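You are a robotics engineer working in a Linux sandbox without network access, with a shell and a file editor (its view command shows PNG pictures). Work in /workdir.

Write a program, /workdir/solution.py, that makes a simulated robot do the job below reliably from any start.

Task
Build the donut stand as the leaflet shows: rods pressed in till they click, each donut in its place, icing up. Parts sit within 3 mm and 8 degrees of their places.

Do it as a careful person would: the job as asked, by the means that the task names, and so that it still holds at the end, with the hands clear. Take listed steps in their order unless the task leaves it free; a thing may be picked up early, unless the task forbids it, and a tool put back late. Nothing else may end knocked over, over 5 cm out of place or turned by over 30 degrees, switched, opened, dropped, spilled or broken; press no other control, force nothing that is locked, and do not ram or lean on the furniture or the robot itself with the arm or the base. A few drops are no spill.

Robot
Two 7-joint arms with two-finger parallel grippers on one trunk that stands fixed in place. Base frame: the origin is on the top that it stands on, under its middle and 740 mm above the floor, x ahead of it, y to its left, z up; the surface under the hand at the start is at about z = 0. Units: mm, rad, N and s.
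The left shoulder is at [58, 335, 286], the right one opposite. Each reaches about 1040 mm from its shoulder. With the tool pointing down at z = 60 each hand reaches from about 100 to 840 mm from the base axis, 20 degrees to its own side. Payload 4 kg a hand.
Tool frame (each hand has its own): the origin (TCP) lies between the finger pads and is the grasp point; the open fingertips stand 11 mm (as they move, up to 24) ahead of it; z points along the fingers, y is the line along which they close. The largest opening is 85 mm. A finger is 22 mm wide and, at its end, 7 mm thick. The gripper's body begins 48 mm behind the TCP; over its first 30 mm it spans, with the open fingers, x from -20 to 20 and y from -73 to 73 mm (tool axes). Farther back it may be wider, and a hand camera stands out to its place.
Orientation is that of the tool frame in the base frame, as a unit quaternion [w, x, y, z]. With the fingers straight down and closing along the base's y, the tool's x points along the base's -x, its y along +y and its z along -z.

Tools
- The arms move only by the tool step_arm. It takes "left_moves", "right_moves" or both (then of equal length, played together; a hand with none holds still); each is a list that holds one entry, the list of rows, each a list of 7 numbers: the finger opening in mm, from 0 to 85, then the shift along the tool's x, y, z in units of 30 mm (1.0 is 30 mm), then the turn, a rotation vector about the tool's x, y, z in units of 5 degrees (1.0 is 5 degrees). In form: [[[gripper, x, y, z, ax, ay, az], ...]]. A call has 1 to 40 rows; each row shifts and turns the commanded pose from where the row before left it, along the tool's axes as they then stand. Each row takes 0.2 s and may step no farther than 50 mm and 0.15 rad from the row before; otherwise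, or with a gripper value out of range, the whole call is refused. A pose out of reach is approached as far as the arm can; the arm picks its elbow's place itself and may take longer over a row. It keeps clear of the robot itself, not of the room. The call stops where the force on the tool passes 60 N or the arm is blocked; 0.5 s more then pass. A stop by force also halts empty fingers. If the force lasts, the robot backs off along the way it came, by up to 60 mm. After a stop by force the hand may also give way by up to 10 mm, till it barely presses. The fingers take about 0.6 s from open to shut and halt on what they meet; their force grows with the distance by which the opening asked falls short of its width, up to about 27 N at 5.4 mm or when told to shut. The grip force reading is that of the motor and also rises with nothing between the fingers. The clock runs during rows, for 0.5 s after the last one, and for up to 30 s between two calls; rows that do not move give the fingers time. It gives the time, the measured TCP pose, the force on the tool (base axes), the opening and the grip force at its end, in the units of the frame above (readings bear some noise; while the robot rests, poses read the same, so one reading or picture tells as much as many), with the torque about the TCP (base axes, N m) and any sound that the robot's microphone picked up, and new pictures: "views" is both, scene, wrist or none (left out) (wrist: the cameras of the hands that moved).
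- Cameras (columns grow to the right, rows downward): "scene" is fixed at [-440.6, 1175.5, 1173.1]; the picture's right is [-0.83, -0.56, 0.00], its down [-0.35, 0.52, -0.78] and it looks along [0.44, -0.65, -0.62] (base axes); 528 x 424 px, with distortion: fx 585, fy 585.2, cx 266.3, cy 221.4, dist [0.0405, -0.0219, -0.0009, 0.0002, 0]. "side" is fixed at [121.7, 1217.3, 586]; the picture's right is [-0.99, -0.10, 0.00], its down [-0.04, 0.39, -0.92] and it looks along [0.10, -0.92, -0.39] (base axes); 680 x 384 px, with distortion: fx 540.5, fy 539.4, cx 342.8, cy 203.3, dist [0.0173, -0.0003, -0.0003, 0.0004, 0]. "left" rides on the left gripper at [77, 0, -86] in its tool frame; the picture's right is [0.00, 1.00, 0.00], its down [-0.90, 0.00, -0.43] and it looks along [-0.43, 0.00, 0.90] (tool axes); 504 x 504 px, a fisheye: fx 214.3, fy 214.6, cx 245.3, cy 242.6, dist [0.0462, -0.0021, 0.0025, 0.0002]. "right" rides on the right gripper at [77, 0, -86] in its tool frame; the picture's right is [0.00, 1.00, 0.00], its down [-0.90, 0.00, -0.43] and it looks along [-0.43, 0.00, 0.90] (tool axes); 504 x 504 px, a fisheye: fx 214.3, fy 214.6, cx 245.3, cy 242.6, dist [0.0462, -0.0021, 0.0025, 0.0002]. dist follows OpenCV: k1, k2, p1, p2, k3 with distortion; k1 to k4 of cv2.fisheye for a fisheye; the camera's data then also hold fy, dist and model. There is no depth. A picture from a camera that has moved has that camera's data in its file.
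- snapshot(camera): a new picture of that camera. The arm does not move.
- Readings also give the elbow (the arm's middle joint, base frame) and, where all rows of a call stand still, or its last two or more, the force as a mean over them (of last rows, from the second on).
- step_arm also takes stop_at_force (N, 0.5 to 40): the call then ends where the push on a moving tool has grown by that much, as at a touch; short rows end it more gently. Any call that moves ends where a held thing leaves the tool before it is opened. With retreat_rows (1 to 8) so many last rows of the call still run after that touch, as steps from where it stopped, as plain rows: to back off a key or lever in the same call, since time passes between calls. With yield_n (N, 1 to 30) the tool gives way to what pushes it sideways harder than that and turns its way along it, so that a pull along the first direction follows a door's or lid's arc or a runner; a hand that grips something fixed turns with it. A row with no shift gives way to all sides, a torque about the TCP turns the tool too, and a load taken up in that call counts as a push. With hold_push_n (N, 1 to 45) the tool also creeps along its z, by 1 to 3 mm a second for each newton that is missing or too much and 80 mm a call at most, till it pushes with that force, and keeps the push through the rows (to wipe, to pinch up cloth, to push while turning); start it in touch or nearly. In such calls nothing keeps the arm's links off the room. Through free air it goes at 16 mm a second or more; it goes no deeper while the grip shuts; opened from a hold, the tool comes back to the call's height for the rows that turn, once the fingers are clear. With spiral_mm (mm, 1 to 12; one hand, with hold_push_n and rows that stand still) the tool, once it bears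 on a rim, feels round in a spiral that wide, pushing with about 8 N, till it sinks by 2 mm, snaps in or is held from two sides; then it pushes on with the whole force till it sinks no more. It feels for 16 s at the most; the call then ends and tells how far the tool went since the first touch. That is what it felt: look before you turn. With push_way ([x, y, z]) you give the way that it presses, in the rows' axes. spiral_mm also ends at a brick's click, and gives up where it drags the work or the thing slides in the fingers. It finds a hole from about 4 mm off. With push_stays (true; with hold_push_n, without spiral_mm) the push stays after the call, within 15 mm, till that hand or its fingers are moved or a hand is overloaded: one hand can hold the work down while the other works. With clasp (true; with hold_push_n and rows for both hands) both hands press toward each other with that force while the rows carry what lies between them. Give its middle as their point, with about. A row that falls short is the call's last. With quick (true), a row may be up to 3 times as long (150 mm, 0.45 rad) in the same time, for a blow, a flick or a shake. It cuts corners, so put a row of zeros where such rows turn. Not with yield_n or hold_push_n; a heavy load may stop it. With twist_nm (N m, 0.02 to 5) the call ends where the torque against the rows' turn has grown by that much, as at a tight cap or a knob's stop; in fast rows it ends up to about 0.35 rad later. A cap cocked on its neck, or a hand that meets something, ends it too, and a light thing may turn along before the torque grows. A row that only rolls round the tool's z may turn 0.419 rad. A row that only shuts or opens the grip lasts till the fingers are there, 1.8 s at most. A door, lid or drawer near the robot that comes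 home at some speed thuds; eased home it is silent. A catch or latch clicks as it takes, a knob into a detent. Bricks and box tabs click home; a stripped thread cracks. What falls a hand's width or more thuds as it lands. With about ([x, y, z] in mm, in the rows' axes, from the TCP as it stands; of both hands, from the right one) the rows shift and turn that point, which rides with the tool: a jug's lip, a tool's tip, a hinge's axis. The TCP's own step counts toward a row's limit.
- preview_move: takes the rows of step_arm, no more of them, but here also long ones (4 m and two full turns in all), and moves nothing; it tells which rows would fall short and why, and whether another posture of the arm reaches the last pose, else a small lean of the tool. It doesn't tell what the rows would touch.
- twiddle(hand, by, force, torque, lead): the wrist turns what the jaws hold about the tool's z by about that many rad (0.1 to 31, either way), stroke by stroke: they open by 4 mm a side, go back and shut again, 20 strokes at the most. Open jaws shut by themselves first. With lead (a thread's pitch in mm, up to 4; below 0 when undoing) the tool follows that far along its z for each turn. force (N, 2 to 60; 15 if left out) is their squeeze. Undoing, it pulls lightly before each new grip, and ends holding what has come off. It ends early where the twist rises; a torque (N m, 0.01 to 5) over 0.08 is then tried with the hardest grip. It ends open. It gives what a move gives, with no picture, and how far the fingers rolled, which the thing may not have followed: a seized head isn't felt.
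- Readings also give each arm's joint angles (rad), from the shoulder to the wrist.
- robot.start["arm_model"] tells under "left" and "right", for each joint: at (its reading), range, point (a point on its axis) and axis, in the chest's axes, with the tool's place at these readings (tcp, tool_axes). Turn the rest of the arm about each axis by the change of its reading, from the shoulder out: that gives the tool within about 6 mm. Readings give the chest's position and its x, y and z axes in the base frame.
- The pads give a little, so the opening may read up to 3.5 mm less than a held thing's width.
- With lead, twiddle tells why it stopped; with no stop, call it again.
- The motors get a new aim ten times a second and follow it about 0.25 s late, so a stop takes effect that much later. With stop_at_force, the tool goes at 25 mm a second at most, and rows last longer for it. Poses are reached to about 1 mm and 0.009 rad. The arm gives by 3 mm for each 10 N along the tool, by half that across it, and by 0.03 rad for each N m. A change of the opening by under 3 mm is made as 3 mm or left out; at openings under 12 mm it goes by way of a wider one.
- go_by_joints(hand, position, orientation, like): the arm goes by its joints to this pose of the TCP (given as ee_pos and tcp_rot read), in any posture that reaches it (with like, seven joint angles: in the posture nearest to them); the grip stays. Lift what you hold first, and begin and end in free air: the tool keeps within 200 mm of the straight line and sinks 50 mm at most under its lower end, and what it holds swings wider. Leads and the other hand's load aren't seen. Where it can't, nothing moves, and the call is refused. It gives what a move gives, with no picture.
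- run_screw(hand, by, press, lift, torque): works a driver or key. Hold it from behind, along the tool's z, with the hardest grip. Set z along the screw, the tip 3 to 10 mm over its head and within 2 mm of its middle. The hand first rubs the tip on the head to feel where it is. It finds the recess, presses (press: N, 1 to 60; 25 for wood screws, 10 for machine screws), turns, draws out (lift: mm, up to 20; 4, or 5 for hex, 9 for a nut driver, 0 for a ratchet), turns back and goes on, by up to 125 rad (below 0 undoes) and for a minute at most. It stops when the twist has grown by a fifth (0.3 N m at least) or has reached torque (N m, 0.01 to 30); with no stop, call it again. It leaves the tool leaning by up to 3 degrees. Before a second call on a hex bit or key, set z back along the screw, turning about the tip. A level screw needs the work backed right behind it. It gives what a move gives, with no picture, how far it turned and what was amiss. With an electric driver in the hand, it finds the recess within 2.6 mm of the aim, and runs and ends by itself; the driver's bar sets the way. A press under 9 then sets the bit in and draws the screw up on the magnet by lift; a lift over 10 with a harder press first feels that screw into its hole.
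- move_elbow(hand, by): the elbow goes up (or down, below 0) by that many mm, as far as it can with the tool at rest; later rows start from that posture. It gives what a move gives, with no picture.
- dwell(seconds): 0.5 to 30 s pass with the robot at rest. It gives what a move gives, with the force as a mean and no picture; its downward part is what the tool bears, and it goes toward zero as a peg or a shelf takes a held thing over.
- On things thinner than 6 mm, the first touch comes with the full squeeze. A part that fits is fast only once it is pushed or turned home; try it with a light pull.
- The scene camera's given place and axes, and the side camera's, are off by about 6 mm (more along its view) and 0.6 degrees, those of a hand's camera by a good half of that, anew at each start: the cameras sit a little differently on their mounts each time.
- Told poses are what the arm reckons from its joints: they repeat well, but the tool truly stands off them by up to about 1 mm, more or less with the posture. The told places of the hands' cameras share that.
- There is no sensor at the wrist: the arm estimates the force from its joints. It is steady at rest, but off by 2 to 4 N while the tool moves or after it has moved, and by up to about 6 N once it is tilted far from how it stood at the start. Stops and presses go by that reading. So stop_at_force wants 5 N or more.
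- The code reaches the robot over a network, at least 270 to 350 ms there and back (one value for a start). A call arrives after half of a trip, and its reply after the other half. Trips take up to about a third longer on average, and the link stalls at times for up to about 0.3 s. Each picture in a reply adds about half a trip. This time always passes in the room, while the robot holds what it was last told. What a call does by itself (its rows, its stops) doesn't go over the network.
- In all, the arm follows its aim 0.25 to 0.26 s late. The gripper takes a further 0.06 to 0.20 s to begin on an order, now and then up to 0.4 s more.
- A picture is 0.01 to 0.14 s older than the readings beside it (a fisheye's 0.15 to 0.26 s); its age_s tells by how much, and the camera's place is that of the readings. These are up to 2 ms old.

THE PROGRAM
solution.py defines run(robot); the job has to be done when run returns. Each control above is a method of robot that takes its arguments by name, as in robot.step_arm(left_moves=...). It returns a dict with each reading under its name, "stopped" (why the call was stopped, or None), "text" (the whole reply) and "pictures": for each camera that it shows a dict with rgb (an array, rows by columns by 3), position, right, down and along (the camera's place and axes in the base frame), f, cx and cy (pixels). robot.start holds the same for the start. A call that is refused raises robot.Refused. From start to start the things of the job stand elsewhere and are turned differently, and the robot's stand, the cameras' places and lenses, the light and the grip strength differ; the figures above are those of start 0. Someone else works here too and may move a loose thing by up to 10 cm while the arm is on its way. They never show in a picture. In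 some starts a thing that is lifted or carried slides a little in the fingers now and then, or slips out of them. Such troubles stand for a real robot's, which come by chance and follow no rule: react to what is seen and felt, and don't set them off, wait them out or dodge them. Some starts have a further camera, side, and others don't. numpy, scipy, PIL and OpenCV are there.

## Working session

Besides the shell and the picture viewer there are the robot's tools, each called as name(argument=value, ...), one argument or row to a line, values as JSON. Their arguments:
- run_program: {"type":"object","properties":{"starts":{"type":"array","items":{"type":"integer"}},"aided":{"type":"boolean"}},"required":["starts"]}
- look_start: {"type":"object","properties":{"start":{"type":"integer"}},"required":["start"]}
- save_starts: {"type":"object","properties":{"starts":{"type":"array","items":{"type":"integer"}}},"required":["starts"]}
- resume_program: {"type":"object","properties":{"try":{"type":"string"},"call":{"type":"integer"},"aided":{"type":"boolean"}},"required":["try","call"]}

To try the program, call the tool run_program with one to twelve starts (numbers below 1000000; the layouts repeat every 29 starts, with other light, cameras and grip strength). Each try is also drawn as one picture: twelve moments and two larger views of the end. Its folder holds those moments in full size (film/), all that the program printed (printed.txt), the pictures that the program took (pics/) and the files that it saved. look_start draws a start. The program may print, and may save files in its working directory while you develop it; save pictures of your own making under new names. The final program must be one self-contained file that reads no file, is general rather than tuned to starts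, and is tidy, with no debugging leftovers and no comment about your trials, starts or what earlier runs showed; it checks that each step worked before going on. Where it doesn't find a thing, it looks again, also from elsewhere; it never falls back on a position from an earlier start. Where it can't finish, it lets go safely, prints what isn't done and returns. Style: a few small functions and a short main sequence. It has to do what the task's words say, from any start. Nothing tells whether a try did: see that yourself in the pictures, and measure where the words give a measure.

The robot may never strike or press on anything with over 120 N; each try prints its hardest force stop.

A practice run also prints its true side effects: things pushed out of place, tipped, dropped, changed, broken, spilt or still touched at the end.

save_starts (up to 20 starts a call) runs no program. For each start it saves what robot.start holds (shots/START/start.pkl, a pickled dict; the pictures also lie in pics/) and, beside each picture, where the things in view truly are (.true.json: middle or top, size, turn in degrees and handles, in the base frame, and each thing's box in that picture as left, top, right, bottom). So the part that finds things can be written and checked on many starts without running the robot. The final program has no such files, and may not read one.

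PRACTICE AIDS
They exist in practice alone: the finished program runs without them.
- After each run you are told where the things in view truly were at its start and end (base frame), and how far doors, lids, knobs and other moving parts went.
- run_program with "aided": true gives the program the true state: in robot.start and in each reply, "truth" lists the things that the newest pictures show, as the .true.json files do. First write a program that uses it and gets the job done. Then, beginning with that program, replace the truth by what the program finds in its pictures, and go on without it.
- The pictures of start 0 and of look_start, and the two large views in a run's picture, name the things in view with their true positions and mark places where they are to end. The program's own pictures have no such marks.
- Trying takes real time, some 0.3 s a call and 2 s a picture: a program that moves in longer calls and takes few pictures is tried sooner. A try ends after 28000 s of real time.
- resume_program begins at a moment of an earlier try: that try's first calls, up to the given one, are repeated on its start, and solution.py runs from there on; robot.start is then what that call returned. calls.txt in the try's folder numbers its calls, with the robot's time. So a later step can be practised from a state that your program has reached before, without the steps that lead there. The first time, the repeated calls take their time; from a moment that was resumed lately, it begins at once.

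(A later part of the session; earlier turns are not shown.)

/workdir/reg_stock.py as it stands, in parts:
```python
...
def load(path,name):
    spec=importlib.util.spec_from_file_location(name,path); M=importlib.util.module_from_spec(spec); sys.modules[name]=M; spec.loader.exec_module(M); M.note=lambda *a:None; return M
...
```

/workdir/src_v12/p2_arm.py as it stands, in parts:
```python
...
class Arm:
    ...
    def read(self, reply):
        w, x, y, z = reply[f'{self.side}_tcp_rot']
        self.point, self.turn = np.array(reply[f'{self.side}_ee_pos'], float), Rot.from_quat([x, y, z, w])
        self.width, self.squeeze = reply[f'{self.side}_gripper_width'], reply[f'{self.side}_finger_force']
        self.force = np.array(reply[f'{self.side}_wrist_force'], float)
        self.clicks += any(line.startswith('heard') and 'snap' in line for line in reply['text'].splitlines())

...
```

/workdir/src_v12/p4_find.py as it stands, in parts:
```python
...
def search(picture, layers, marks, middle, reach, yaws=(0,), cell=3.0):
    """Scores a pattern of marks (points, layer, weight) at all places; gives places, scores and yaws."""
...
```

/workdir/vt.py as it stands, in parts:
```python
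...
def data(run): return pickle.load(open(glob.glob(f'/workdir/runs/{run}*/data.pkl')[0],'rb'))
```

run_program(
  starts=[145,146,147,148,149],
  aided=true,
)

```text
start 145: the program ran to its end; ended at 2251 s after 911 calls; force stops 1, the hardest at 60 N; side effects: none; picture: runs/058_start145/film.png
truly, at the start (base frame, mm): marble base middle [279.0, 38.0, 12.0], turned -113.0 degrees; oak disc middle [269.0, -210.0, 26.0], turned -70.0 degrees; strawberry ring donut middle [320.0, 414.0, 18.0], turned -129.0 degrees; vanilla ring donut middle [399.0, 414.0, 18.0], turned -82.0 degrees; chocolate ring donut middle [241.0, 414.0, 18.0], turned -35.0 degrees; horseshoe finial middle [205.0, -238.0, 52.0], turned -70.0 degrees; oak disc middle [294.0, -281.0, 26.0], turned -70.0 degrees; chocolate ring donut middle [241.0, 335.0, 18.0], turned 153.0 degrees; strawberry ring donut middle [320.0, 335.0, 18.0], turned -160.0 degrees; vanilla ring donut middle [399.0, 335.0, 18.0], turned -113.0 degrees; strawberry ring donut middle [320.0, 256.0, 18.0], turned -66.0 degrees; trophy finial middle [228.0, -304.0, 51.0], turned -70.0 degrees; oak disc middle [319.0, -351.0, 26.0], turned -70.0 degrees; vanilla ring donut middle [399.0, 256.0, 18.0], turned 122.0 degrees; chocolate ring donut middle [241.0, 256.0, 18.0], turned 169.0 degrees; rose finial middle [252.0, -370.0, 51.0], turned -70.0 degrees
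truly, at the end (base frame, mm): marble base middle [279.0, 38.0, 12.0], turned -113.0 degrees; oak disc middle [256.0, -55.0, 30.0], turned 111.0 degrees; strawberry ring donut middle [333.0, 118.0, 48.0], turned -82.0 degrees; vanilla ring donut middle [330.0, 119.0, 74.0], turned 25.0 degrees; chocolate ring donut middle [241.0, 414.0, 18.0], turned -35.0 degrees; horseshoe finial middle [205.0, -238.0, 52.0], turned -70.0 degrees; oak disc middle [294.0, 32.0, 30.0], turned 176.0 degrees; chocolate ring donut middle [291.0, 31.0, 48.0], turned -74.0 degrees; strawberry ring donut middle [273.0, 200.0, 30.0], turned 170.0 degrees; vanilla ring donut middle [256.0, -56.0, 48.0], turned -148.0 degrees; strawberry ring donut middle [459.0, 89.0, 13.0], turned 126.0 degrees; trophy finial middle [228.0, -304.0, 51.0], turned -70.0 degrees; oak disc middle [332.0, 119.0, 30.0], turned -122.0 degrees; vanilla ring donut middle [191.0, 55.0, 24.0], turned -134.0 degrees; chocolate ring donut middle [242.0, 253.0, 18.0], turned -120.0 degrees; rose finial middle [252.0, -370.0, 51.0], turned -70.0 degrees
The disc (left): forced drop.
The disc (right): it is not to be seen, or no hand has room at it.
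The strawberry (left): forced drop.
The strawberry (left): forced drop.
The chocolate (middle): forced drop.
The chocolate slipped above its place.
The vanilla (right): forced drop.
The vanilla (right): forced drop.
The strawberry (middle): it is not to be seen, or no hand has room at it.
The strawberry (middle): the left hand did not get to [498. 103.  94.] (stopped in row 4 (left hand): the force on the tool passed its limit at 60 N (the readings are from after the stop); the commanded pose is now the measured one).
The strawberry (middle): the fingers met something.
The strawberry (middle): it is not between the fingers.
GAVE UP strawberry
The donut stand is built.

start 146: the program ran to its end; ended at 2690 s after 1159 calls; force stops 0; side effects: none; picture: runs/058_start146/film.png
truly, at the start (base frame, mm): marble base middle [266.0, -164.0, 12.0], turned 18.0 degrees; oak disc middle [330.0, -381.0, 26.0], turned -84.0 degrees; strawberry ring donut middle [209.0, 213.0, 18.0], turned -124.0 degrees; vanilla ring donut middle [288.0, 220.0, 18.0], turned -77.0 degrees; chocolate ring donut middle [131.0, 207.0, 18.0], turned -30.0 degrees; horseshoe finial middle [260.0, -393.0, 52.0], turned -84.0 degrees; oak disc middle [338.0, -455.0, 26.0], turned -84.0 degrees; chocolate ring donut middle [137.0, 128.0, 18.0], turned 158.0 degrees; strawberry ring donut middle [216.0, 135.0, 18.0], turned -155.0 degrees; vanilla ring donut middle [295.0, 141.0, 18.0], turned -108.0 degrees; strawberry ring donut middle [223.0, 56.0, 18.0], turned -61.0 degrees; trophy finial middle [268.0, -463.0, 51.0], turned -84.0 degrees; oak disc middle [346.0, -530.0, 26.0], turned -84.0 degrees; vanilla ring donut middle [302.0, 63.0, 18.0], turned 127.0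 degrees; chocolate ring donut middle [144.0, 49.0, 18.0], turned 174.0 degrees; rose finial middle [275.0, -533.0, 51.0], turned -84.0 degrees
truly, at the end (base frame, mm): 
The disc (left): forced drop.
The disc (right): it is not to be seen, or no hand has room at it.
The strawberry (left): forced drop.
The strawberry (left): forced drop.
The chocolate (middle): forced drop.
The chocolate (middle): forced drop.
The vanilla slipped above its place.
The vanilla (left): forced drop.
The strawberry (middle): it is not to be seen, or no hand has room at it.
The chocolate (left): it is not to be seen, or no hand has room at it.
The chocolate (left): the fingers met something.
The chocolate (left): the fingers met something.
The chocolate (left): the fingers met something.
GAVE UP chocolate
The donut stand is built.

start 147: the program ran to its end; ended at 1781 s after 935 calls; force stops 0; side effects: none; picture: runs/058_start147/film.png
truly, at the start (base frame, mm): marble base middle [228.0, 44.0, 12.0], turned -29.0 degrees; oak disc middle [265.0, -191.0, 26.0], turned -73.0 degrees; strawberry ring donut middle [293.0, 405.0, 18.0], turned -133.0 degrees; vanilla ring donut middle [372.0, 399.0, 18.0], turned -86.0 degrees; chocolate ring donut middle [215.0, 411.0, 18.0], turned -39.0 degrees; horseshoe finial middle [200.0, -216.0, 52.0], turned -73.0 degrees; oak disc middle [287.0, -262.0, 26.0], turned -73.0 degrees; chocolate ring donut middle [209.0, 332.0, 18.0], turned 149.0 degrees; strawberry ring donut middle [288.0, 326.0, 18.0], turned -164.0 degrees; vanilla ring donut middle [366.0, 321.0, 18.0], turned -117.0 degrees; strawberry ring donut middle [282.0, 248.0, 18.0], turned -70.0 degrees; trophy finial middle [221.0, -283.0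, 51.0], turned -73.0 degrees; oak disc middle [310.0, -334.0, 26.0], turned -73.0 degrees; vanilla ring donut middle [361.0, 242.0, 18.0], turned 118.0 degrees; chocolate ring donut middle [203.0, 253.0, 18.0], turned 165.0 degrees; rose finial middle [242.0, -350.0, 51.0], turned -73.0 degrees
truly, at the end (base frame, mm): marble base middle [228.0, 44.0, 12.0], turned -29.0 degrees; oak disc middle [319.0, 11.0, 30.0], turned 168.0 degrees; strawberry ring donut middle [151.0, 104.0, 48.0], turned 151.0 degrees; vanilla ring donut middle [152.0, 106.0, 74.0], turned 107.0 degrees; chocolate ring donut middle [318.0, 10.0, 74.0], turned -11.0 degrees; horseshoe finial middle [200.0, -216.0, 52.0], turned -73.0 degrees; oak disc middle [235.0, 57.0, 29.0], turned 158.0 degrees; chocolate ring donut middle [152.0, 104.0, 100.0], turned 157.0 degrees; strawberry ring donut middle [235.0, 59.0, 126.0], turned 1.0 degrees; vanilla ring donut middle [317.0, 12.0, 48.0], turned 40.0 degrees; strawberry ring donut middle [235.0, 57.0, 74.0], turned -53.0 degrees; trophy finial middle [221.0, -283.0, 51.0], turned -73.0 degrees; oak disc middle [153.0, 104.0, 30.0], turned 119.0 degrees; vanilla ring donut middle [235.0, 59.0, 100.0], turned -111.0 degrees; chocolate ring donut middle [235.0, 56.0, 48.0], turned 30.0 degrees; rose finial middle [242.0, -350.0, 51.0], turned -73.0 degrees
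The disc (left): forced drop.
The strawberry (left): forced drop.
The strawberry (left): forced drop.
The chocolate (middle): forced drop.
The chocolate (middle): forced drop.
The vanilla slipped above its place.
The vanilla (left): forced drop.
The chocolate (right): it is not to be seen, or no hand has room at it.
The chocolate (left): it is not to be seen, or no hand has room at it.
The strawberry (middle): it is not to be seen, or no hand has room at it.
The donut stand is built.

start 148: the program ran to its end; ended at 730 s after 316 calls; force stops 0; side effects: none; picture: runs/058_start148/film.png
truly, at the start (base frame, mm): marble base middle [277.0, -353.0, 12.0], turned -87.0 degrees; oak disc middle [262.0, -557.0, 26.0], turned -90.0 degrees; strawberry ring donut middle [320.0, 14.0, 18.0], turned -129.0 degrees; vanilla ring donut middle [399.0, 14.0, 18.0], turned -82.0 degrees; chocolate ring donut middle [241.0, 14.0, 18.0], turned -35.0 degrees; horseshoe finial middle [192.0, -563.0, 52.0], turned -90.0 degrees; oak disc middle [263.0, -632.0, 26.0], turned -90.0 degrees; chocolate ring donut middle [241.0, -65.0, 18.0], turned 153.0 degrees; strawberry ring donut middle [320.0, -65.0, 18.0], turned -160.0 degrees; vanilla ring donut middle [399.0, -65.0, 18.0], turned -113.0 degrees; strawberry ring donut middle [320.0, -144.0, 18.0], turned -66.0 degrees; trophy finial middle [193.0, -633.0, 51.0], turned -90.0 degrees; oak disc middle [263.0, -707.0, 26.0], turned -90.0 degrees; vanilla ring donut middle [399.0, -144.0, 18.0], turned 122.0 degrees; chocolate ring donut middle [241.0, -144.0, 18.0], turned 169.0 degrees; rose finial middle [193.0, -703.0, 51.0], turned -90.0 degrees
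truly, at the end (base frame, mm): marble base middle [277.0, -353.0, 12.0], turned -87.0 degrees; oak disc middle [288.0, -258.0, 30.0], turned 37.0 degrees; strawberry ring donut middle [320.0, 14.0, 18.0], turned -129.0 degrees; vanilla ring donut middle [399.0, 14.0, 18.0], turned -82.0 degrees; chocolate ring donut middle [241.0, 14.0, 18.0], turned -35.0 degrees; horseshoe finial middle [192.0, -563.0, 52.0], turned -90.0 degrees; oak disc middle [293.0, -353.0, 40.0], turned -56.0 degrees; chocolate ring donut middle [241.0, -65.0, 18.0], turned 153.0 degrees; strawberry ring donut middle [320.0, -65.0, 18.0], turned -160.0 degrees; vanilla ring donut middle [399.0, -65.0, 18.0], turned -113.0 degrees; strawberry ring donut middle [320.0, -144.0, 18.0], turned -66.0 degrees; trophy finial middle [193.0, -633.0, 51.0], turned -90.0 degrees; oak disc middle [261.0, -362.0, 30.0], turned -98.0 degrees; vanilla ring donut middle [399.0, -144.0, 18.0], turned 122.0 degrees; chocolate ring donut middle [241.0, -144.0, 18.0], turned 169.0 degrees; rose finial middle [193.0, -703.0, 51.0], turned -90.0 degrees
The disc (left): forced drop.
The disc (right): it is not to be seen, or no hand has room at it.
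The disc (right): it is not to be seen, or no hand has room at it.
The disc (right): it is not to be seen, or no hand has room at it.
The disc (right): it is not to be seen, or no hand has room at it.
GAVE UP disc
The donut stand is built.

start 149: the program ran to its end; ended at 2378 s after 1102 calls; force stops 0; side effects: none; picture: runs/058_start149/film.png
truly, at the start (base frame, mm): marble base middle [233.0, -538.0, 12.0], turned 19.0 degrees; oak disc middle [317.0, -778.0, 26.0], turned -119.0 degrees; strawberry ring donut middle [303.0, -199.0, 18.0], turned -124.0 degrees; vanilla ring donut middle [381.0, -191.0, 18.0], turned -77.0 degrees; chocolate ring donut middle [224.0, -206.0, 18.0], turned -30.0 degrees; horseshoe finial middle [253.0, -749.0, 52.0], turned -119.0 degrees; oak disc middle [281.0, -844.0, 26.0], turned -119.0 degrees; chocolate ring donut middle [231.0, -285.0, 18.0], turned 158.0 degrees; strawberry ring donut middle [310.0, -277.0, 18.0], turned -155.0 degrees; vanilla ring donut middle [388.0, -270.0, 18.0], turned -108.0 degrees; strawberry ring donut middle [317.0, -356.0, 18.0], turned -61.0 degrees; trophy finial middle [220.0, -810.0, 51.0], turned -119.0 degrees; oak disc middle [245.0, -910.0, 26.0], turned -119.0 degrees; vanilla ring donut middle [396.0, -349.0, 18.0], turned 127.0 degrees; chocolate ring donut middle [238.0, -363.0, 18.0], turned 174.0 degrees; rose finial middle [186.0, -872.0, 51.0], turned -119.0 degrees
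truly, at the end (base frame, mm): marble base middle [233.0, -538.0, 12.0], turned 19.0 degrees; oak disc middle [137.0, -554.0, 30.0], turned 104.0 degrees; strawberry ring donut middle [227.0, -523.0, 74.0], turned -172.0 degrees; vanilla ring donut middle [227.0, -524.0, 100.0], turned -73.0 degrees; chocolate ring donut middle [228.0, -525.0, 48.0], turned -129.0 degrees; horseshoe finial middle [253.0, -749.0, 52.0], turned -119.0 degrees; oak disc middle [227.0, -523.0, 29.0], turned 115.0 degrees; chocolate ring donut middle [137.0, -554.0, 100.0], turned 135.0 degrees; strawberry ring donut middle [137.0, -555.0, 48.0], turned -156.0 degrees; vanilla ring donut middle [318.0, -491.0, 48.0], turned -132.0 degrees; strawberry ring donut middle [227.0, -523.0, 126.0], turned 17.0 degrees; trophy finial middle [220.0, -810.0, 51.0], turned -119.0 degrees; oak disc middle [318.0, -492.0, 30.0], turned -123.0 degrees; vanilla ring donut middle [137.0, -555.0, 74.0], turned 168.0 degrees; chocolate ring donut middle [319.0, -492.0, 74.0], turned -17.0 degrees; rose finial middle [186.0, -872.0, 51.0], turned -119.0 degrees
The disc (left): forced drop.
The strawberry (left): forced drop.
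The strawberry (left): forced drop.
The chocolate (middle): forced drop.
The chocolate (middle): forced drop.
The vanilla (right): forced drop.
The vanilla (right): forced drop.
The vanilla (left): it is not to be seen, or no hand has room at it.
The vanilla (left): the fingers met something.
The chocolate (left): it is not to be seen, or no hand has room at it.
The vanilla (middle): it is not to be seen, or no hand has room at it.
The donut stand is built.
```

```bash
cd /workdir; for k in 145 146 148; do echo == $k; grep -E "TROUBLE|FORCED|LOOSE|TRUE|drag|GAVE|take dough|STEP" runs/058_start$k/log.txt | cut -c1-210 | sed -n '4,$p' | tail -48; done
```

```text
== 145
#399 t869 LOOSE [('str', 321, 413, 5, ''), ('dou', 268, 203, 5, 'W'), ('dou', 453, 95, 0, '')]
#399 t869 TRUE [('str', 270, 204, 31, 150), ('str', 455, 89, 24, 125)]
#439 t934 STEP 7 chocolate middle
#461 t967 FORCED [249.50 230.30 250.40]
#461 t967 TROUBLE forced drop
#478 t1024 LOOSE [('cho', 243, 335, 5, ''), ('cho', 243, 414, 5, ''), ('cho', 278, 240, 5, 'W'), ('dou', 271, 196, 0, 'W'), ('dou', 449, 86, 0, '')]
#478 t1024 TRUE [('str', 273, 200, 30, 139), ('str', 455, 89, 24, 125), ('cho', 279, 239, 30, 59)]
#506 t1084 FORCED hover [297.90 32.80 200.60]
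#513 t1091 STEP 8 vanilla right
#536 t1137 FORCED [420.20 298.40 250.70]
#536 t1137 TROUBLE forced drop
#552 t1191 LOOSE [('van', 340, 401, 5, ''), ('van', 386, 359, 5, ''), ('cho', 278, 240, 5, 'W'), ('van', 400, 413, 5, ''), ('dou', 271, 196, 0, 'W'), ('dou', 449, 84, 0, '')]
#552 t1191 TRUE [('str', 273, 200, 30, 138), ('str', 455, 89, 24, 125), ('cho', 279, 239, 30, 59)]
#574 t1235 FORCED [303.30 90.50 251.10]
#574 t1235 TROUBLE forced drop
#599 t1321 LOOSE [('van', 386, 360, 5, ''), ('van', 399, 413, 5, ''), ('cho', 278, 241, 5, 'W'), ('dou', 271, 197, 0, 'W'), ('dou', 449, 84, 0, ''), ('van', 488, 45, 0, '')]
#599 t1321 TRUE [('str', 273, 200, 30, 138), ('str', 455, 89, 24, 125), ('van', 191, 55, 24, 47), ('cho', 279, 239, 30, 59)]
#636 t1391 STEP 9 vanilla left
#674 t1468 STEP 10 strawberry middle
#674 t1468 TROUBLE it is not to be seen, or no hand has room at it
#698 t1545 LOOSE [('cho', 278, 241, 5, 'W'), ('dou', 271, 197, 0, 'W'), ('dou', 449, 85, 0, '')]
#698 t1545 TRUE [('str', 273, 200, 30, 138), ('str', 455, 89, 24, 125), ('van', 191, 55, 24, 47), ('cho', 279, 239, 30, 58)]
#706 t1581 drag chocolate [-44.14 8.78 0.00] [-0.30 1.00 0.80] [-44.05 8.62 -8.40]
#732 t1661 LOOSE [('dou', 271, 196, 0, 'W'), ('dou', 449, 84, 0, '')]
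#732 t1661 TRUE [('str', 273, 200, 30, 138), ('str', 455, 89, 24, 125), ('van', 191, 55, 24, 47)]
#732 t1661 take dough left 0 0 90 0.64
#739 t1687 drag dough [-37.42 -25.00 0.00] [-0.90 1.60 1.00] [-37.23 -24.45 58.60]
#765 t1772 LOOSE [('dou', 271, 196, 0, 'W'), ('dou', 453, 94, 0, '')]
#765 t1772 TRUE [('str', 273, 200, 30, 138), ('str', 456, 89, 24, 126), ('van', 191, 55, 24, 47)]
#765 t1772 take dough left 0 0 90 0.63
#769 t1790 TROUBLE the left hand did not get to [498. 103.  94.] (stopped in row 4 (left hand): the force on the tool passed its limit at 60 N (the readings are from after the stop); the commanded pose is now t
#795 t1877 LOOSE [('dou', 271, 196, 0, 'W'), ('dou', 456, 94, 0, '')]
#795 t1877 TRUE [('str', 273, 200, 30, 138), ('str', 458, 89, 24, 132), ('van', 191, 55, 24, 47)]
#795 t1877 take dough left 0 0 90 0.64
#802 t1902 drag dough [-37.42 -25.00 0.00] [-2.20 1.00 0.40] [-37.85 -25.58 57.70]
#828 t1991 LOOSE [('dou', 271, 196, 0, 'W'), ('dou', 458, 93, 0, '')]
#828 t1991 TRUE [('str', 273, 200, 30, 138), ('str', 459, 89, 23, 135), ('van', 191, 55, 24, 47)]
#828 t1991 take dough left 0 0 180 0.64
#835 t2016 drag dough [-44.14 -8.78 0.00] [-1.40 0.10 0.40] [-44.83 -9.11 62.50]
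#861 t2103 LOOSE [('dou', 464, 91, 0, ''), ('dou', 271, 196, 0, 'W'), ('van', 193, 56, 0, 'W')]
#861 t2103 TRUE [('str', 273, 200, 30, 138), ('str', 464, 89, 22, 145), ('van', 191, 55, 24, 47)]
#861 t2103 take dough left -48 54 220 2.24
#871 t2127 TROUBLE the fingers met something
#897 t2214 LOOSE [('dou', 465, 91, 0, ''), ('dou', 272, 196, 0, 'W'), ('van', 196, 54, 0, 'W')]
#897 t2214 TRUE [('str', 273, 200, 30, 138), ('str', 465, 89, 21, 150), ('van', 191, 55, 24, 47)]
#897 t2214 take dough left -48 54 220 2.24
#908 t2239 TROUBLE it is not between the fingers
#910 t2242 GAVE UP strawberry
== 146
#552 t1231 LOOSE [('dou', 198, 48, 5, ''), ('dou', 208, 144, 5, ''), ('cho', 134, 123, 5, ''), ('cho', 141, 48, 5, ''), ('str', 218, -86, 0, 'W')]
#552 t1231 TRUE [('oak', 351, -119, 30, 180), ('str', 223, -87, 23, 46), ('cho', 210, 147, 18, 180), ('str', 198, 51, 18, 180)]
#574 t1272 FORCED [212.60 -35.10 250.70]
#574 t1272 TROUBLE forced drop
#583 t1301 LOOSE [('dou', 196, 49, 5, ''), ('dou', 266, -64, 0, ''), ('dou', 208, 145, 5, ''), ('cho', 141, 48, 5, ''), ('str', 216, -86, 0, 'W')]
#583 t1301 TRUE []
#624 t1376 STEP 8 vanilla right
#649 t1423 FORCED hover [353.90 -114.40 201.10]
#656 t1431 STEP 9 vanilla left
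#678 t1470 FORCED [297.50 51.40 250.90]
#678 t1470 TROUBLE forced drop
#703 t1553 LOOSE [('van', 292, 138, 5, ''), ('dou', 196, 48, 5, ''), ('dou', 266, -63, 0, ''), ('dou', 210, 148, 5, ''), ('str', 216, -87, 0, 'W'), ('van', 483, -364, 0, '')]
#703 t1553 TRUE []
#740 t1623 STEP 10 strawberry middle
#740 t1623 TROUBLE it is not to be seen, or no hand has room at it
#765 t1710 LOOSE [('dou', 198, 49, 5, ''), ('dou', 266, -64, 0, ''), ('dou', 208, 145, 5, ''), ('str', 218, -87, 0, 'W')]
#765 t1710 TRUE []
#765 t1710 take dough left -48 54 40 0.59
#815 t1819 LOOSE [('dou', 198, 49, 5, ''), ('dou', 266, -62, 0, ''), ('dou', 251, -2, 0, ''), ('str', 216, -87, 0, 'W')]
#815 t1819 TRUE []
#815 t1819 take dough right -48 54 140 0.69
#869 t1927 LOOSE [('str', 286, 66, 5, ''), ('dou', 266, -64, 0, ''), ('dou', 251, -2, 0, ''), ('str', 216, -87, 0, 'W')]
#869 t1927 TRUE []
#908 t1998 STEP 11 chocolate right
#947 t2065 STEP 12 chocolate left
#947 t2065 TROUBLE it is not to be seen, or no hand has room at it
#956 t2093 LOOSE [('dou', 266, -63, 0, ''), ('dou', 251, -2, 0, ''), ('str', 216, -87, 0, 'W')]
#956 t2093 TRUE []
#956 t2093 take dough right -42 54 120 0.56
#967 t2121 TROUBLE the fingers met something
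#984 t2177 LOOSE [('dou', 250, 0, 0, ''), ('dou', 267, -64, 0, ''), ('str', 218, -85, 0, 'W')]
#984 t2177 TRUE []
#984 t2177 take dough right -48 54 140 0.70
#1041 t2309 LOOSE [('dou', 265, -64, 0, ''), ('str', 218, -85, 0, 'W')]
#1041 t2309 TRUE []
#1049 t2338 drag strawberry [8.78 -44.14 0.00] [-2.50 2.00 0.10] [5.24 -28.99 -6.60]
#1075 t2422 LOOSE [('dou', 266, -62, 0, '')]
#1075 t2422 TRUE []
#1083 t2453 drag strawberry [-8.78 -44.14 0.00] [0.60 1.50 0.10] [-5.71 -26.69 -8.10]
#1109 t2537 LOOSE [('dou', 266, -64, 0, '')]
#1109 t2537 TRUE []
#1109 t2537 take dough right -48 54 100 1.21
#1120 t2565 TROUBLE the fingers met something
#1145 t2650 LOOSE [('dou', 266, -63, 0, '')]
#1145 t2650 TRUE []
#1145 t2650 take dough right -48 54 100 1.14
#1156 t2678 TROUBLE the fingers met something
#1158 t2681 GAVE UP chocolate
== 148
#172 t385 STEP 3 disc left
#191 t416 FORCED [263.00 -359.00 249.70]
#191 t416 TROUBLE forced drop
#199 t444 LOOSE [('dis', 264, -557, 20, ''), ('dis', 264, -632, 20, ''), ('dis', 263, -363, 24, '')]
#199 t444 TRUE []
#236 t509 STEP 4 disc middle
#272 t577 STEP 5 disc right
#272 t577 TROUBLE it is not to be seen, or no hand has room at it
#280 t606 LOOSE [('dis', 262, -365, 24, 'W')]
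#280 t606 TRUE [('oak', 293, -353, 40, 10)]
#280 t606 TROUBLE it is not to be seen, or no hand has room at it
#289 t636 LOOSE [('dis', 263, -364, 24, 'W')]
#289 t636 TRUE [('oak', 293, -353, 40, 10)]
#289 t636 TROUBLE it is not to be seen, or no hand has room at it
#314 t719 LOOSE [('dis', 262, -363, 24, 'W')]
#314 t719 TRUE [('oak', 293, -353, 40, 10)]
#314 t719 TROUBLE it is not to be seen, or no hand has room at it
#315 t726 GAVE UP disc
```

```bash
cd /workdir && python3 - <<'P'
import glob,re
for f in sorted(glob.glob('runs/0[2-5]*/log.txt')):
    L=open(f).read().split('\n'); step=''
    for i,l in enumerate(L):
        if ' STEP ' in l: step=' '.join(l.split()[4:])
        if 'TROUBLE it slipped' in l or 'TROUBLE again it slipped' in l:
            j=max(k for k in range(i) if ' grip ' in L[k] or ' passed ' in L[k])
            mv=[x for x in L[j:i] if '. step' in x or '. go_b' in x]
            k=next((k for k,x in enumerate(mv) if re.search(r' w \S+ (\S+)',x) and float(re.search(r' w \S+ (\S+)',x).group(1))<0.4 or 'left the tool' in x),len(mv)-1)
            if not mv: continue
            x=mv[k].split(); t0=float(L[j].split()[1][1:])
            print(f.split('/')[1],step,'| call',k,'of',len(mv),x[3],'dt',float(x[1][1:])-t0,'z',x[7],'thud' if any('thud' in y for y in L[j:i]) else '')
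P
```

```text
023_start10 chocolate left | call 0 of 1 step dt 3.0 z 57.7 
023_start11 strawberry left | call 0 of 2 step dt 1.0 z 45.6 
023_start11 vanilla middle | call 0 of 1 step dt 2.0 z 57.8 
023_start11 vanilla middle | call 0 of 5 step dt 2.0 z 58.2 
023_start12 medium rod left | call 1 of 2 step dt 3.0 z 254.0 
023_start13 vanilla left | call 1 of 2 step dt 3.0 z 92.5 
023_start13 vanilla left | call 1 of 2 step dt 2.0 z 92.3 
023_start15 strawberry left | call 1 of 2 step dt 4.0 z 93.3 
023_start15 strawberry middle | call 8 of 10 step dt 19.0 z 172.5 
023_start17 chocolate right | call 1 of 2 step dt 6.0 z 93.0 
028_start11 strawberry middle | call 0 of 1 step dt 1.0 z 51.6 
028_start13 chocolate middle | call 0 of 1 step dt 2.0 z 57.6 
030_start12 long rod middle | call 3 of 4 go_b dt 11.0 z 356.1 thud
030_start8 medium rod left | call 3 of 4 step dt 10.0 z 302.2 thud
036_start12 long rod middle | call 3 of 4 go_b dt 14.0 z 300.1 thud
038_start12 disc middle | call 0 of 2 step dt 2.0 z 69.8 
038_start20 strawberry middle | call 1 of 4 step dt 3.0 z 82.6 
038_start23 vanilla left | call 0 of 3 step dt 2.0 z 56.2 
038_start23 strawberry middle | call 2 of 3 step dt 5.0 z 246.2 thud
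038_start24 chocolate left | call 0 of 3 step dt 2.0 z 56.2 
042_start1 strawberry | call 4 of 5 go_b dt 17.0 z 283.4 thud
046_start102 trophy middle | call 2 of 3 step dt 4.0 z 137.6 
046_start8 disc middle | call 0 of 2 step dt 2.0 z 69.8 
048_start106 strawberry left | call 1 of 4 step dt 3.0 z 90.8 
050_start115 medium rod left | call 3 of 4 step dt 7.0 z 307.3 thud
050_start115 medium rod left | call 0 of 1 step dt 1.0 z 70.1 
050_start115 medium rod left | call 1 of 2 step dt 3.0 z 247.0 
052_start115 short rod right | call 1 of 2 step dt 3.0 z 85.8 
053_start121 long rod middle | call 3 of 4 go_b dt 6.0 z 343.6 thud
053_start122 disc right | call 2 of 3 step dt 4.0 z 199.0 
054_start121 medium rod left | call 0 of 6 step dt 1.0 z 309.1 thud
054_start122 short rod right | call 8 of 12 step dt 35.0 z 309.7 thud
057_start139 vanilla left | call 0 of 4 step dt 2.0 z 55.8 
057_start139 vanilla middle | call 0 of 3 step dt 2.0 z 55.6 
057_start140 vanilla right | call 2 of 3 step dt 4.0 z 153.0 thud
057_start140 vanilla right | call 2 of 3 step dt 5.0 z 245.1 thud
057_start141 vanilla middle | call 0 of 4 step dt 4.0 z 55.9 
057_start144 long rod middle | call 3 of 4 go_b dt 8.0 z 360.1 thud
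057_start144 disc middle | call 1 of 3 step dt 3.0 z 125.2 
```

```bash
cd /workdir && python3 - <<'P'
import pickle,cv2,numpy as np
def last(run,n,side,box):
    D=pickle.load(open(f'runs/058_start{run}/data.pkl','rb'))
    c=[d for d in D if d['side']==side and abs(d['point'][2]-330)<2 and d['n']<=n]
    return c
ims=[]
for run,n,side,k in ((145,698,'left',-3),(145,698,'left',-1),(146,956,'left',-1),(146,956,'right',-1),(146,1145,'right',-1),(148,280,'right',-1)):
    d=last(run,n,side,None)[k]; print(run,d['n'],d['point'].round())
    ims.append(cv2.resize(d['pic']['rgb'][60:300,90:410],None,fx=1.6,fy=1.6,interpolation=cv2.INTER_CUBIC))
cv2.imwrite('/tmp/v.png',np.vstack([np.hstack(ims[:3]),np.hstack(ims[3:])])[...,::-1])
P
```

```text
145 682 [260. 369. 330.]
145 698 [330. 220. 330.]
146 956 [260. 370. 330.]
146 953 [260. -50. 330.]
146 1142 [260. -50. 330.]
148 277 [260. -50. 330.]
```

View /tmp/v.png

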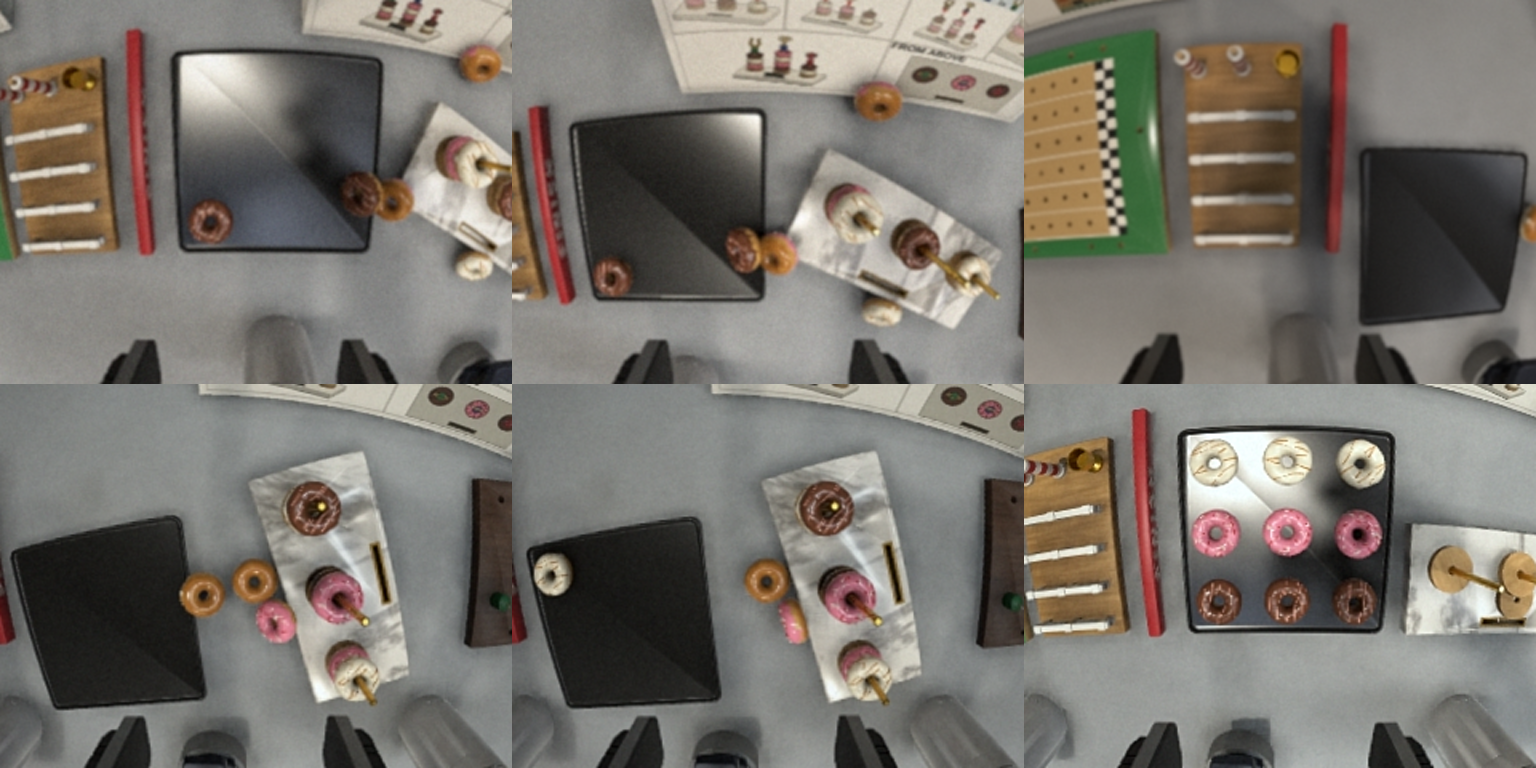

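```bash
cd /workdir && sed -n 60,110p src/p5b_fallen.py; sed -n '/^#1109 .*take dough/,/^#1121/p' runs/058_start146/log.txt | cut -c1-200; sed -n '/^#956 .*take dough/,/^#968/p' runs/058_start146/log.txt | cut -c1-200
```

```text
    bare = np.hypot(crossing[..., 0] / (width + 5), crossing[..., 2] / (height + 5)) > 1
    cap = ((see(points)[0] * np.repeat([0.7, 0.7, -0.7], 16) - np.repeat([0.2, 0.2, 0], 16)) * bare).sum(1) / 16
    inner, beside = (see(middle + lean.apply(upright(points))).mean(-1) for points in (
        np.vstack([ring, hole * ring]) * [width, height, 0], ring[ring[:, 1] > -0.6] * [width + 10, height + 10, 0]))
    (_, ink, card), facing = inner - beside, sight[:, 0] @ front
    stance = np.interp(turns.apply(UP)[:, 2], [-0.7, -0.4, 0.8, 0.95], [-1, 0, 0, 0.1])  # it can't stand on its figure
    return cap + abs(facing) * (1.6 * ink * (facing > 0) + 0.8 * card - 0.2) + stance


def rod_scores(picture, name, places, turns):
    """How well a brass bar of the rod's length shows, for each pose of its middle."""
    def see(alongs, asides):
        points = np.array(list(itertools.product(alongs, asides)))
        return showing(picture, name, places, turns, points[:, :1] * UP + points[:, 1:] * across)[0].mean(-1)

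    across = unit(np.cross(turns.inv().apply(picture.pose()[0] - places), UP))[:, None]
    stations = np.linspace(-1, 1, 15) * (KIT[name][2] / 2 - 2)
    ends = see(stations[[0, -1]], (-2, 2)) - see(stations[[0, -1]] + [-6, 6], (-2, 2))
    return see(stations, (-2.5, 0, 2.5)) - see(stations, (-6, 6)) + 0.15 * ends - 0.35


def sign_scores(picture, name, places, turns):
    """How well the plate and the letters in its upper half show, for each pose of its middle."""
    blank, edge, beside, letters = (showing(picture, name, places, turns, upright(points)).mean(-1) for points in (
        field(-30, 30, -12, -1, 5), border(-34, 34, -16, 16, 5), border(-41, 41, -23, 23, 8), field(-26, 26, 4, 11, 3)))
    return 0.4 * blank[0] + 0.6 * edge[0] - 0.6 * beside[0] + 0.5 * letters[1] - 0.5


def climb(pictures, name, near, reach, climbers=80, tries=25):
    """The pose that shows best in the pictures, by climbing from many; gives its score, place and turn."""
    def score():
        return np.mean([scores_in(picture, name, places, turns) for picture in pictures], 0)

    scores_in = {'rod': rod_scores, 'finial': finial_scores, 'sign': sign_scores}[KIT[name][0]]
    dice = np.random.default_rng(0)
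    places, turns = near + dice.normal(0, reach, (20000, 3)), Rot.random(20000, dice)
    best = np.argsort(-score())[:climbers]
    for spread in (5, 4, 3, 2, 1.5, 1, 0.5):
        steps = dice.normal(0, spread, (climbers * tries, 6)) * (np.arange(climbers * tries) % tries > 0)[:, None]
        places = places[best.repeat(tries)] + steps[:, :3] * min(1, reach / 5)
        turns = turns[best.repeat(tries)] * Rot.from_rotvec(steps[:, 3:] / 18)
        scores = score()
        best = scores.reshape(climbers, tries).argmax(1) + tries * np.arange(climbers)
    return scores.max(), places[scores.argmax()], turns[scores.argmax()]


#1109 t2537 take dough right -48 54 100 1.21
#1110 t2545  . go_b l 150.0 820.9 349.8 F 0.7 -0.6 0.0 w 0.00 35.60 -1.4 0.5 0.0 1.1 -0.0 1.6 0.2 e664 
#1111 t2547  . step r 150.7 -820.4 350.2 F 1.4 0.8 -1.3 w 67.20 0.00 -1.4 0.5 0.1 1.1 -0.0 1.6 0.2 e664 
#1112 t2556  . go_b r 265.2 -57.3 244.3 F 0.6 -0.1 -2.8 w 67.20 0.10 1.6 0.7 0.6 1.5 0.1 1.7 -2.4 e599 
#1113 t2556  . preview every row is in reach
#1114 t2558  . step r 265.0 -57.6 199.2 F 0.8 0.9 -0.4 w 67.20 0.00 1.6 0.8 0.6 1.5 0.1 1.6 -2.4 e579 
#1115 t2559  . step r 265.5 -57.8 94.2 F -0.1 0.9 -2.2 w 67.20 0.10 1.6 1.0 0.6 1.6 0.0 1.4 -2.5 e521 
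#1116 t2559 picture 185
#1116 t2559 ring 0.85 [0.00 1.50 0.00] [-0.49 0.68 -0.04] 0.69
#1117 t2561  . step r 265.3 -57.6 94.6 F -0.1 1.0 -2.1 w 67.20 0.10 1.6 1.0 0.6 1.6 0.0 1.4 -2.5 e522 
#1118 t2562  . step r 264.4 -57.3 79.4 F -0.7 1.5 -1.1 w 67.20 0.20 1.6 1.0 0.6 1.6 0.0 1.4 -2.5 e512 
#1119 t2563  . step r 264.4 -56.6 64.6 F -0.2 1.6 -0.6 w 67.20 0.00 1.6 1.0 0.6 1.6 -0.0 1.3 -2.5 e502 
#1120 t2565  . step r 264.9 -56.4 48.4 F 0.3 2.0 -1.6 w 67.20 0.30 1.6 1.1 0.6 1.6 -0.0 1.3 -2.5 e490 stopped in row 3 (right hand): the force on the tool changed by as much as was asked
#1120 t2565 TROUBLE the fingers met something
#1121 t2567  . step r 264.4 -57.0 220.4 F -0.4 -0.1 -2.4 w 67.20 0.10 1.6 0.8 0.7 1.5 0.1 1.6 -2.4 e588 
#956 t2093 take dough right -42 54 120 0.56
#957 t2100  . go_b l 149.7 819.9 349.8 F 0.9 1.4 0.3 w 67.20 0.00 -1.4 0.5 0.0 1.1 -0.0 1.6 0.2 e664 
#958 t2102  . step r 150.4 -819.8 350.1 F 1.7 0.5 -1.5 w 67.20 0.10 -1.4 0.5 0.1 1.1 -0.0 1.6 0.2 e664 
#959 t2111  . go_b r 247.5 2.7 245.1 F -0.3 1.3 -1.7 w 67.70 0.10 1.8 0.7 0.7 1.5 0.2 1.6 -2.2 e611 
#960 t2111  . preview every row is in reach
#961 t2113  . step r 248.0 3.1 84.8 F -0.5 0.8 -1.3 w 67.20 0.10 1.8 0.9 0.6 1.6 0.1 1.2 -2.3 e533 
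#962 t2114  . step r 247.6 2.7 95.4 F -0.5 1.5 -3.7 w 67.70 0.00 1.8 0.9 0.6 1.6 0.1 1.2 -2.3 e541 
#963 t2114 picture 152
#963 t2114 ring 0.86 [0.00 0.00 0.00] [0.48 1.67 3.69] 0.90
#964 t2116  . step r 247.7 2.7 95.1 F -0.5 1.4 -3.6 w 67.70 0.10 1.8 0.9 0.6 1.6 0.1 1.2 -2.3 e540 
#965 t2117  . step r 248.9 4.5 80.0 F -1.3 1.6 -0.6 w 67.20 0.10 1.8 0.9 0.6 1.6 0.1 1.2 -2.3 e529 
#966 t2118  . step r 248.8 4.4 65.1 F -1.2 1.8 -0.7 w 67.20 0.10 1.7 1.0 0.6 1.6 0.0 1.2 -2.3 e520 
#967 t2121  . step r 248.5 4.8 28.5 F 0.5 -0.3 1.5 w 67.70 0.30 1.7 1.0 0.6 1.6 0.0 1.1 -2.4 e495 stopped in row 4 (right hand): the force on the tool changed by as much as was asked
#967 t2121 TROUBLE the fingers met something
#968 t2123  . step r 247.3 5.0 220.1 F -1.2 2.2 -2.9 w 67.20 0.00 1.8 0.7 0.7 1.5 0.1 1.5 -2.3 e600 
```

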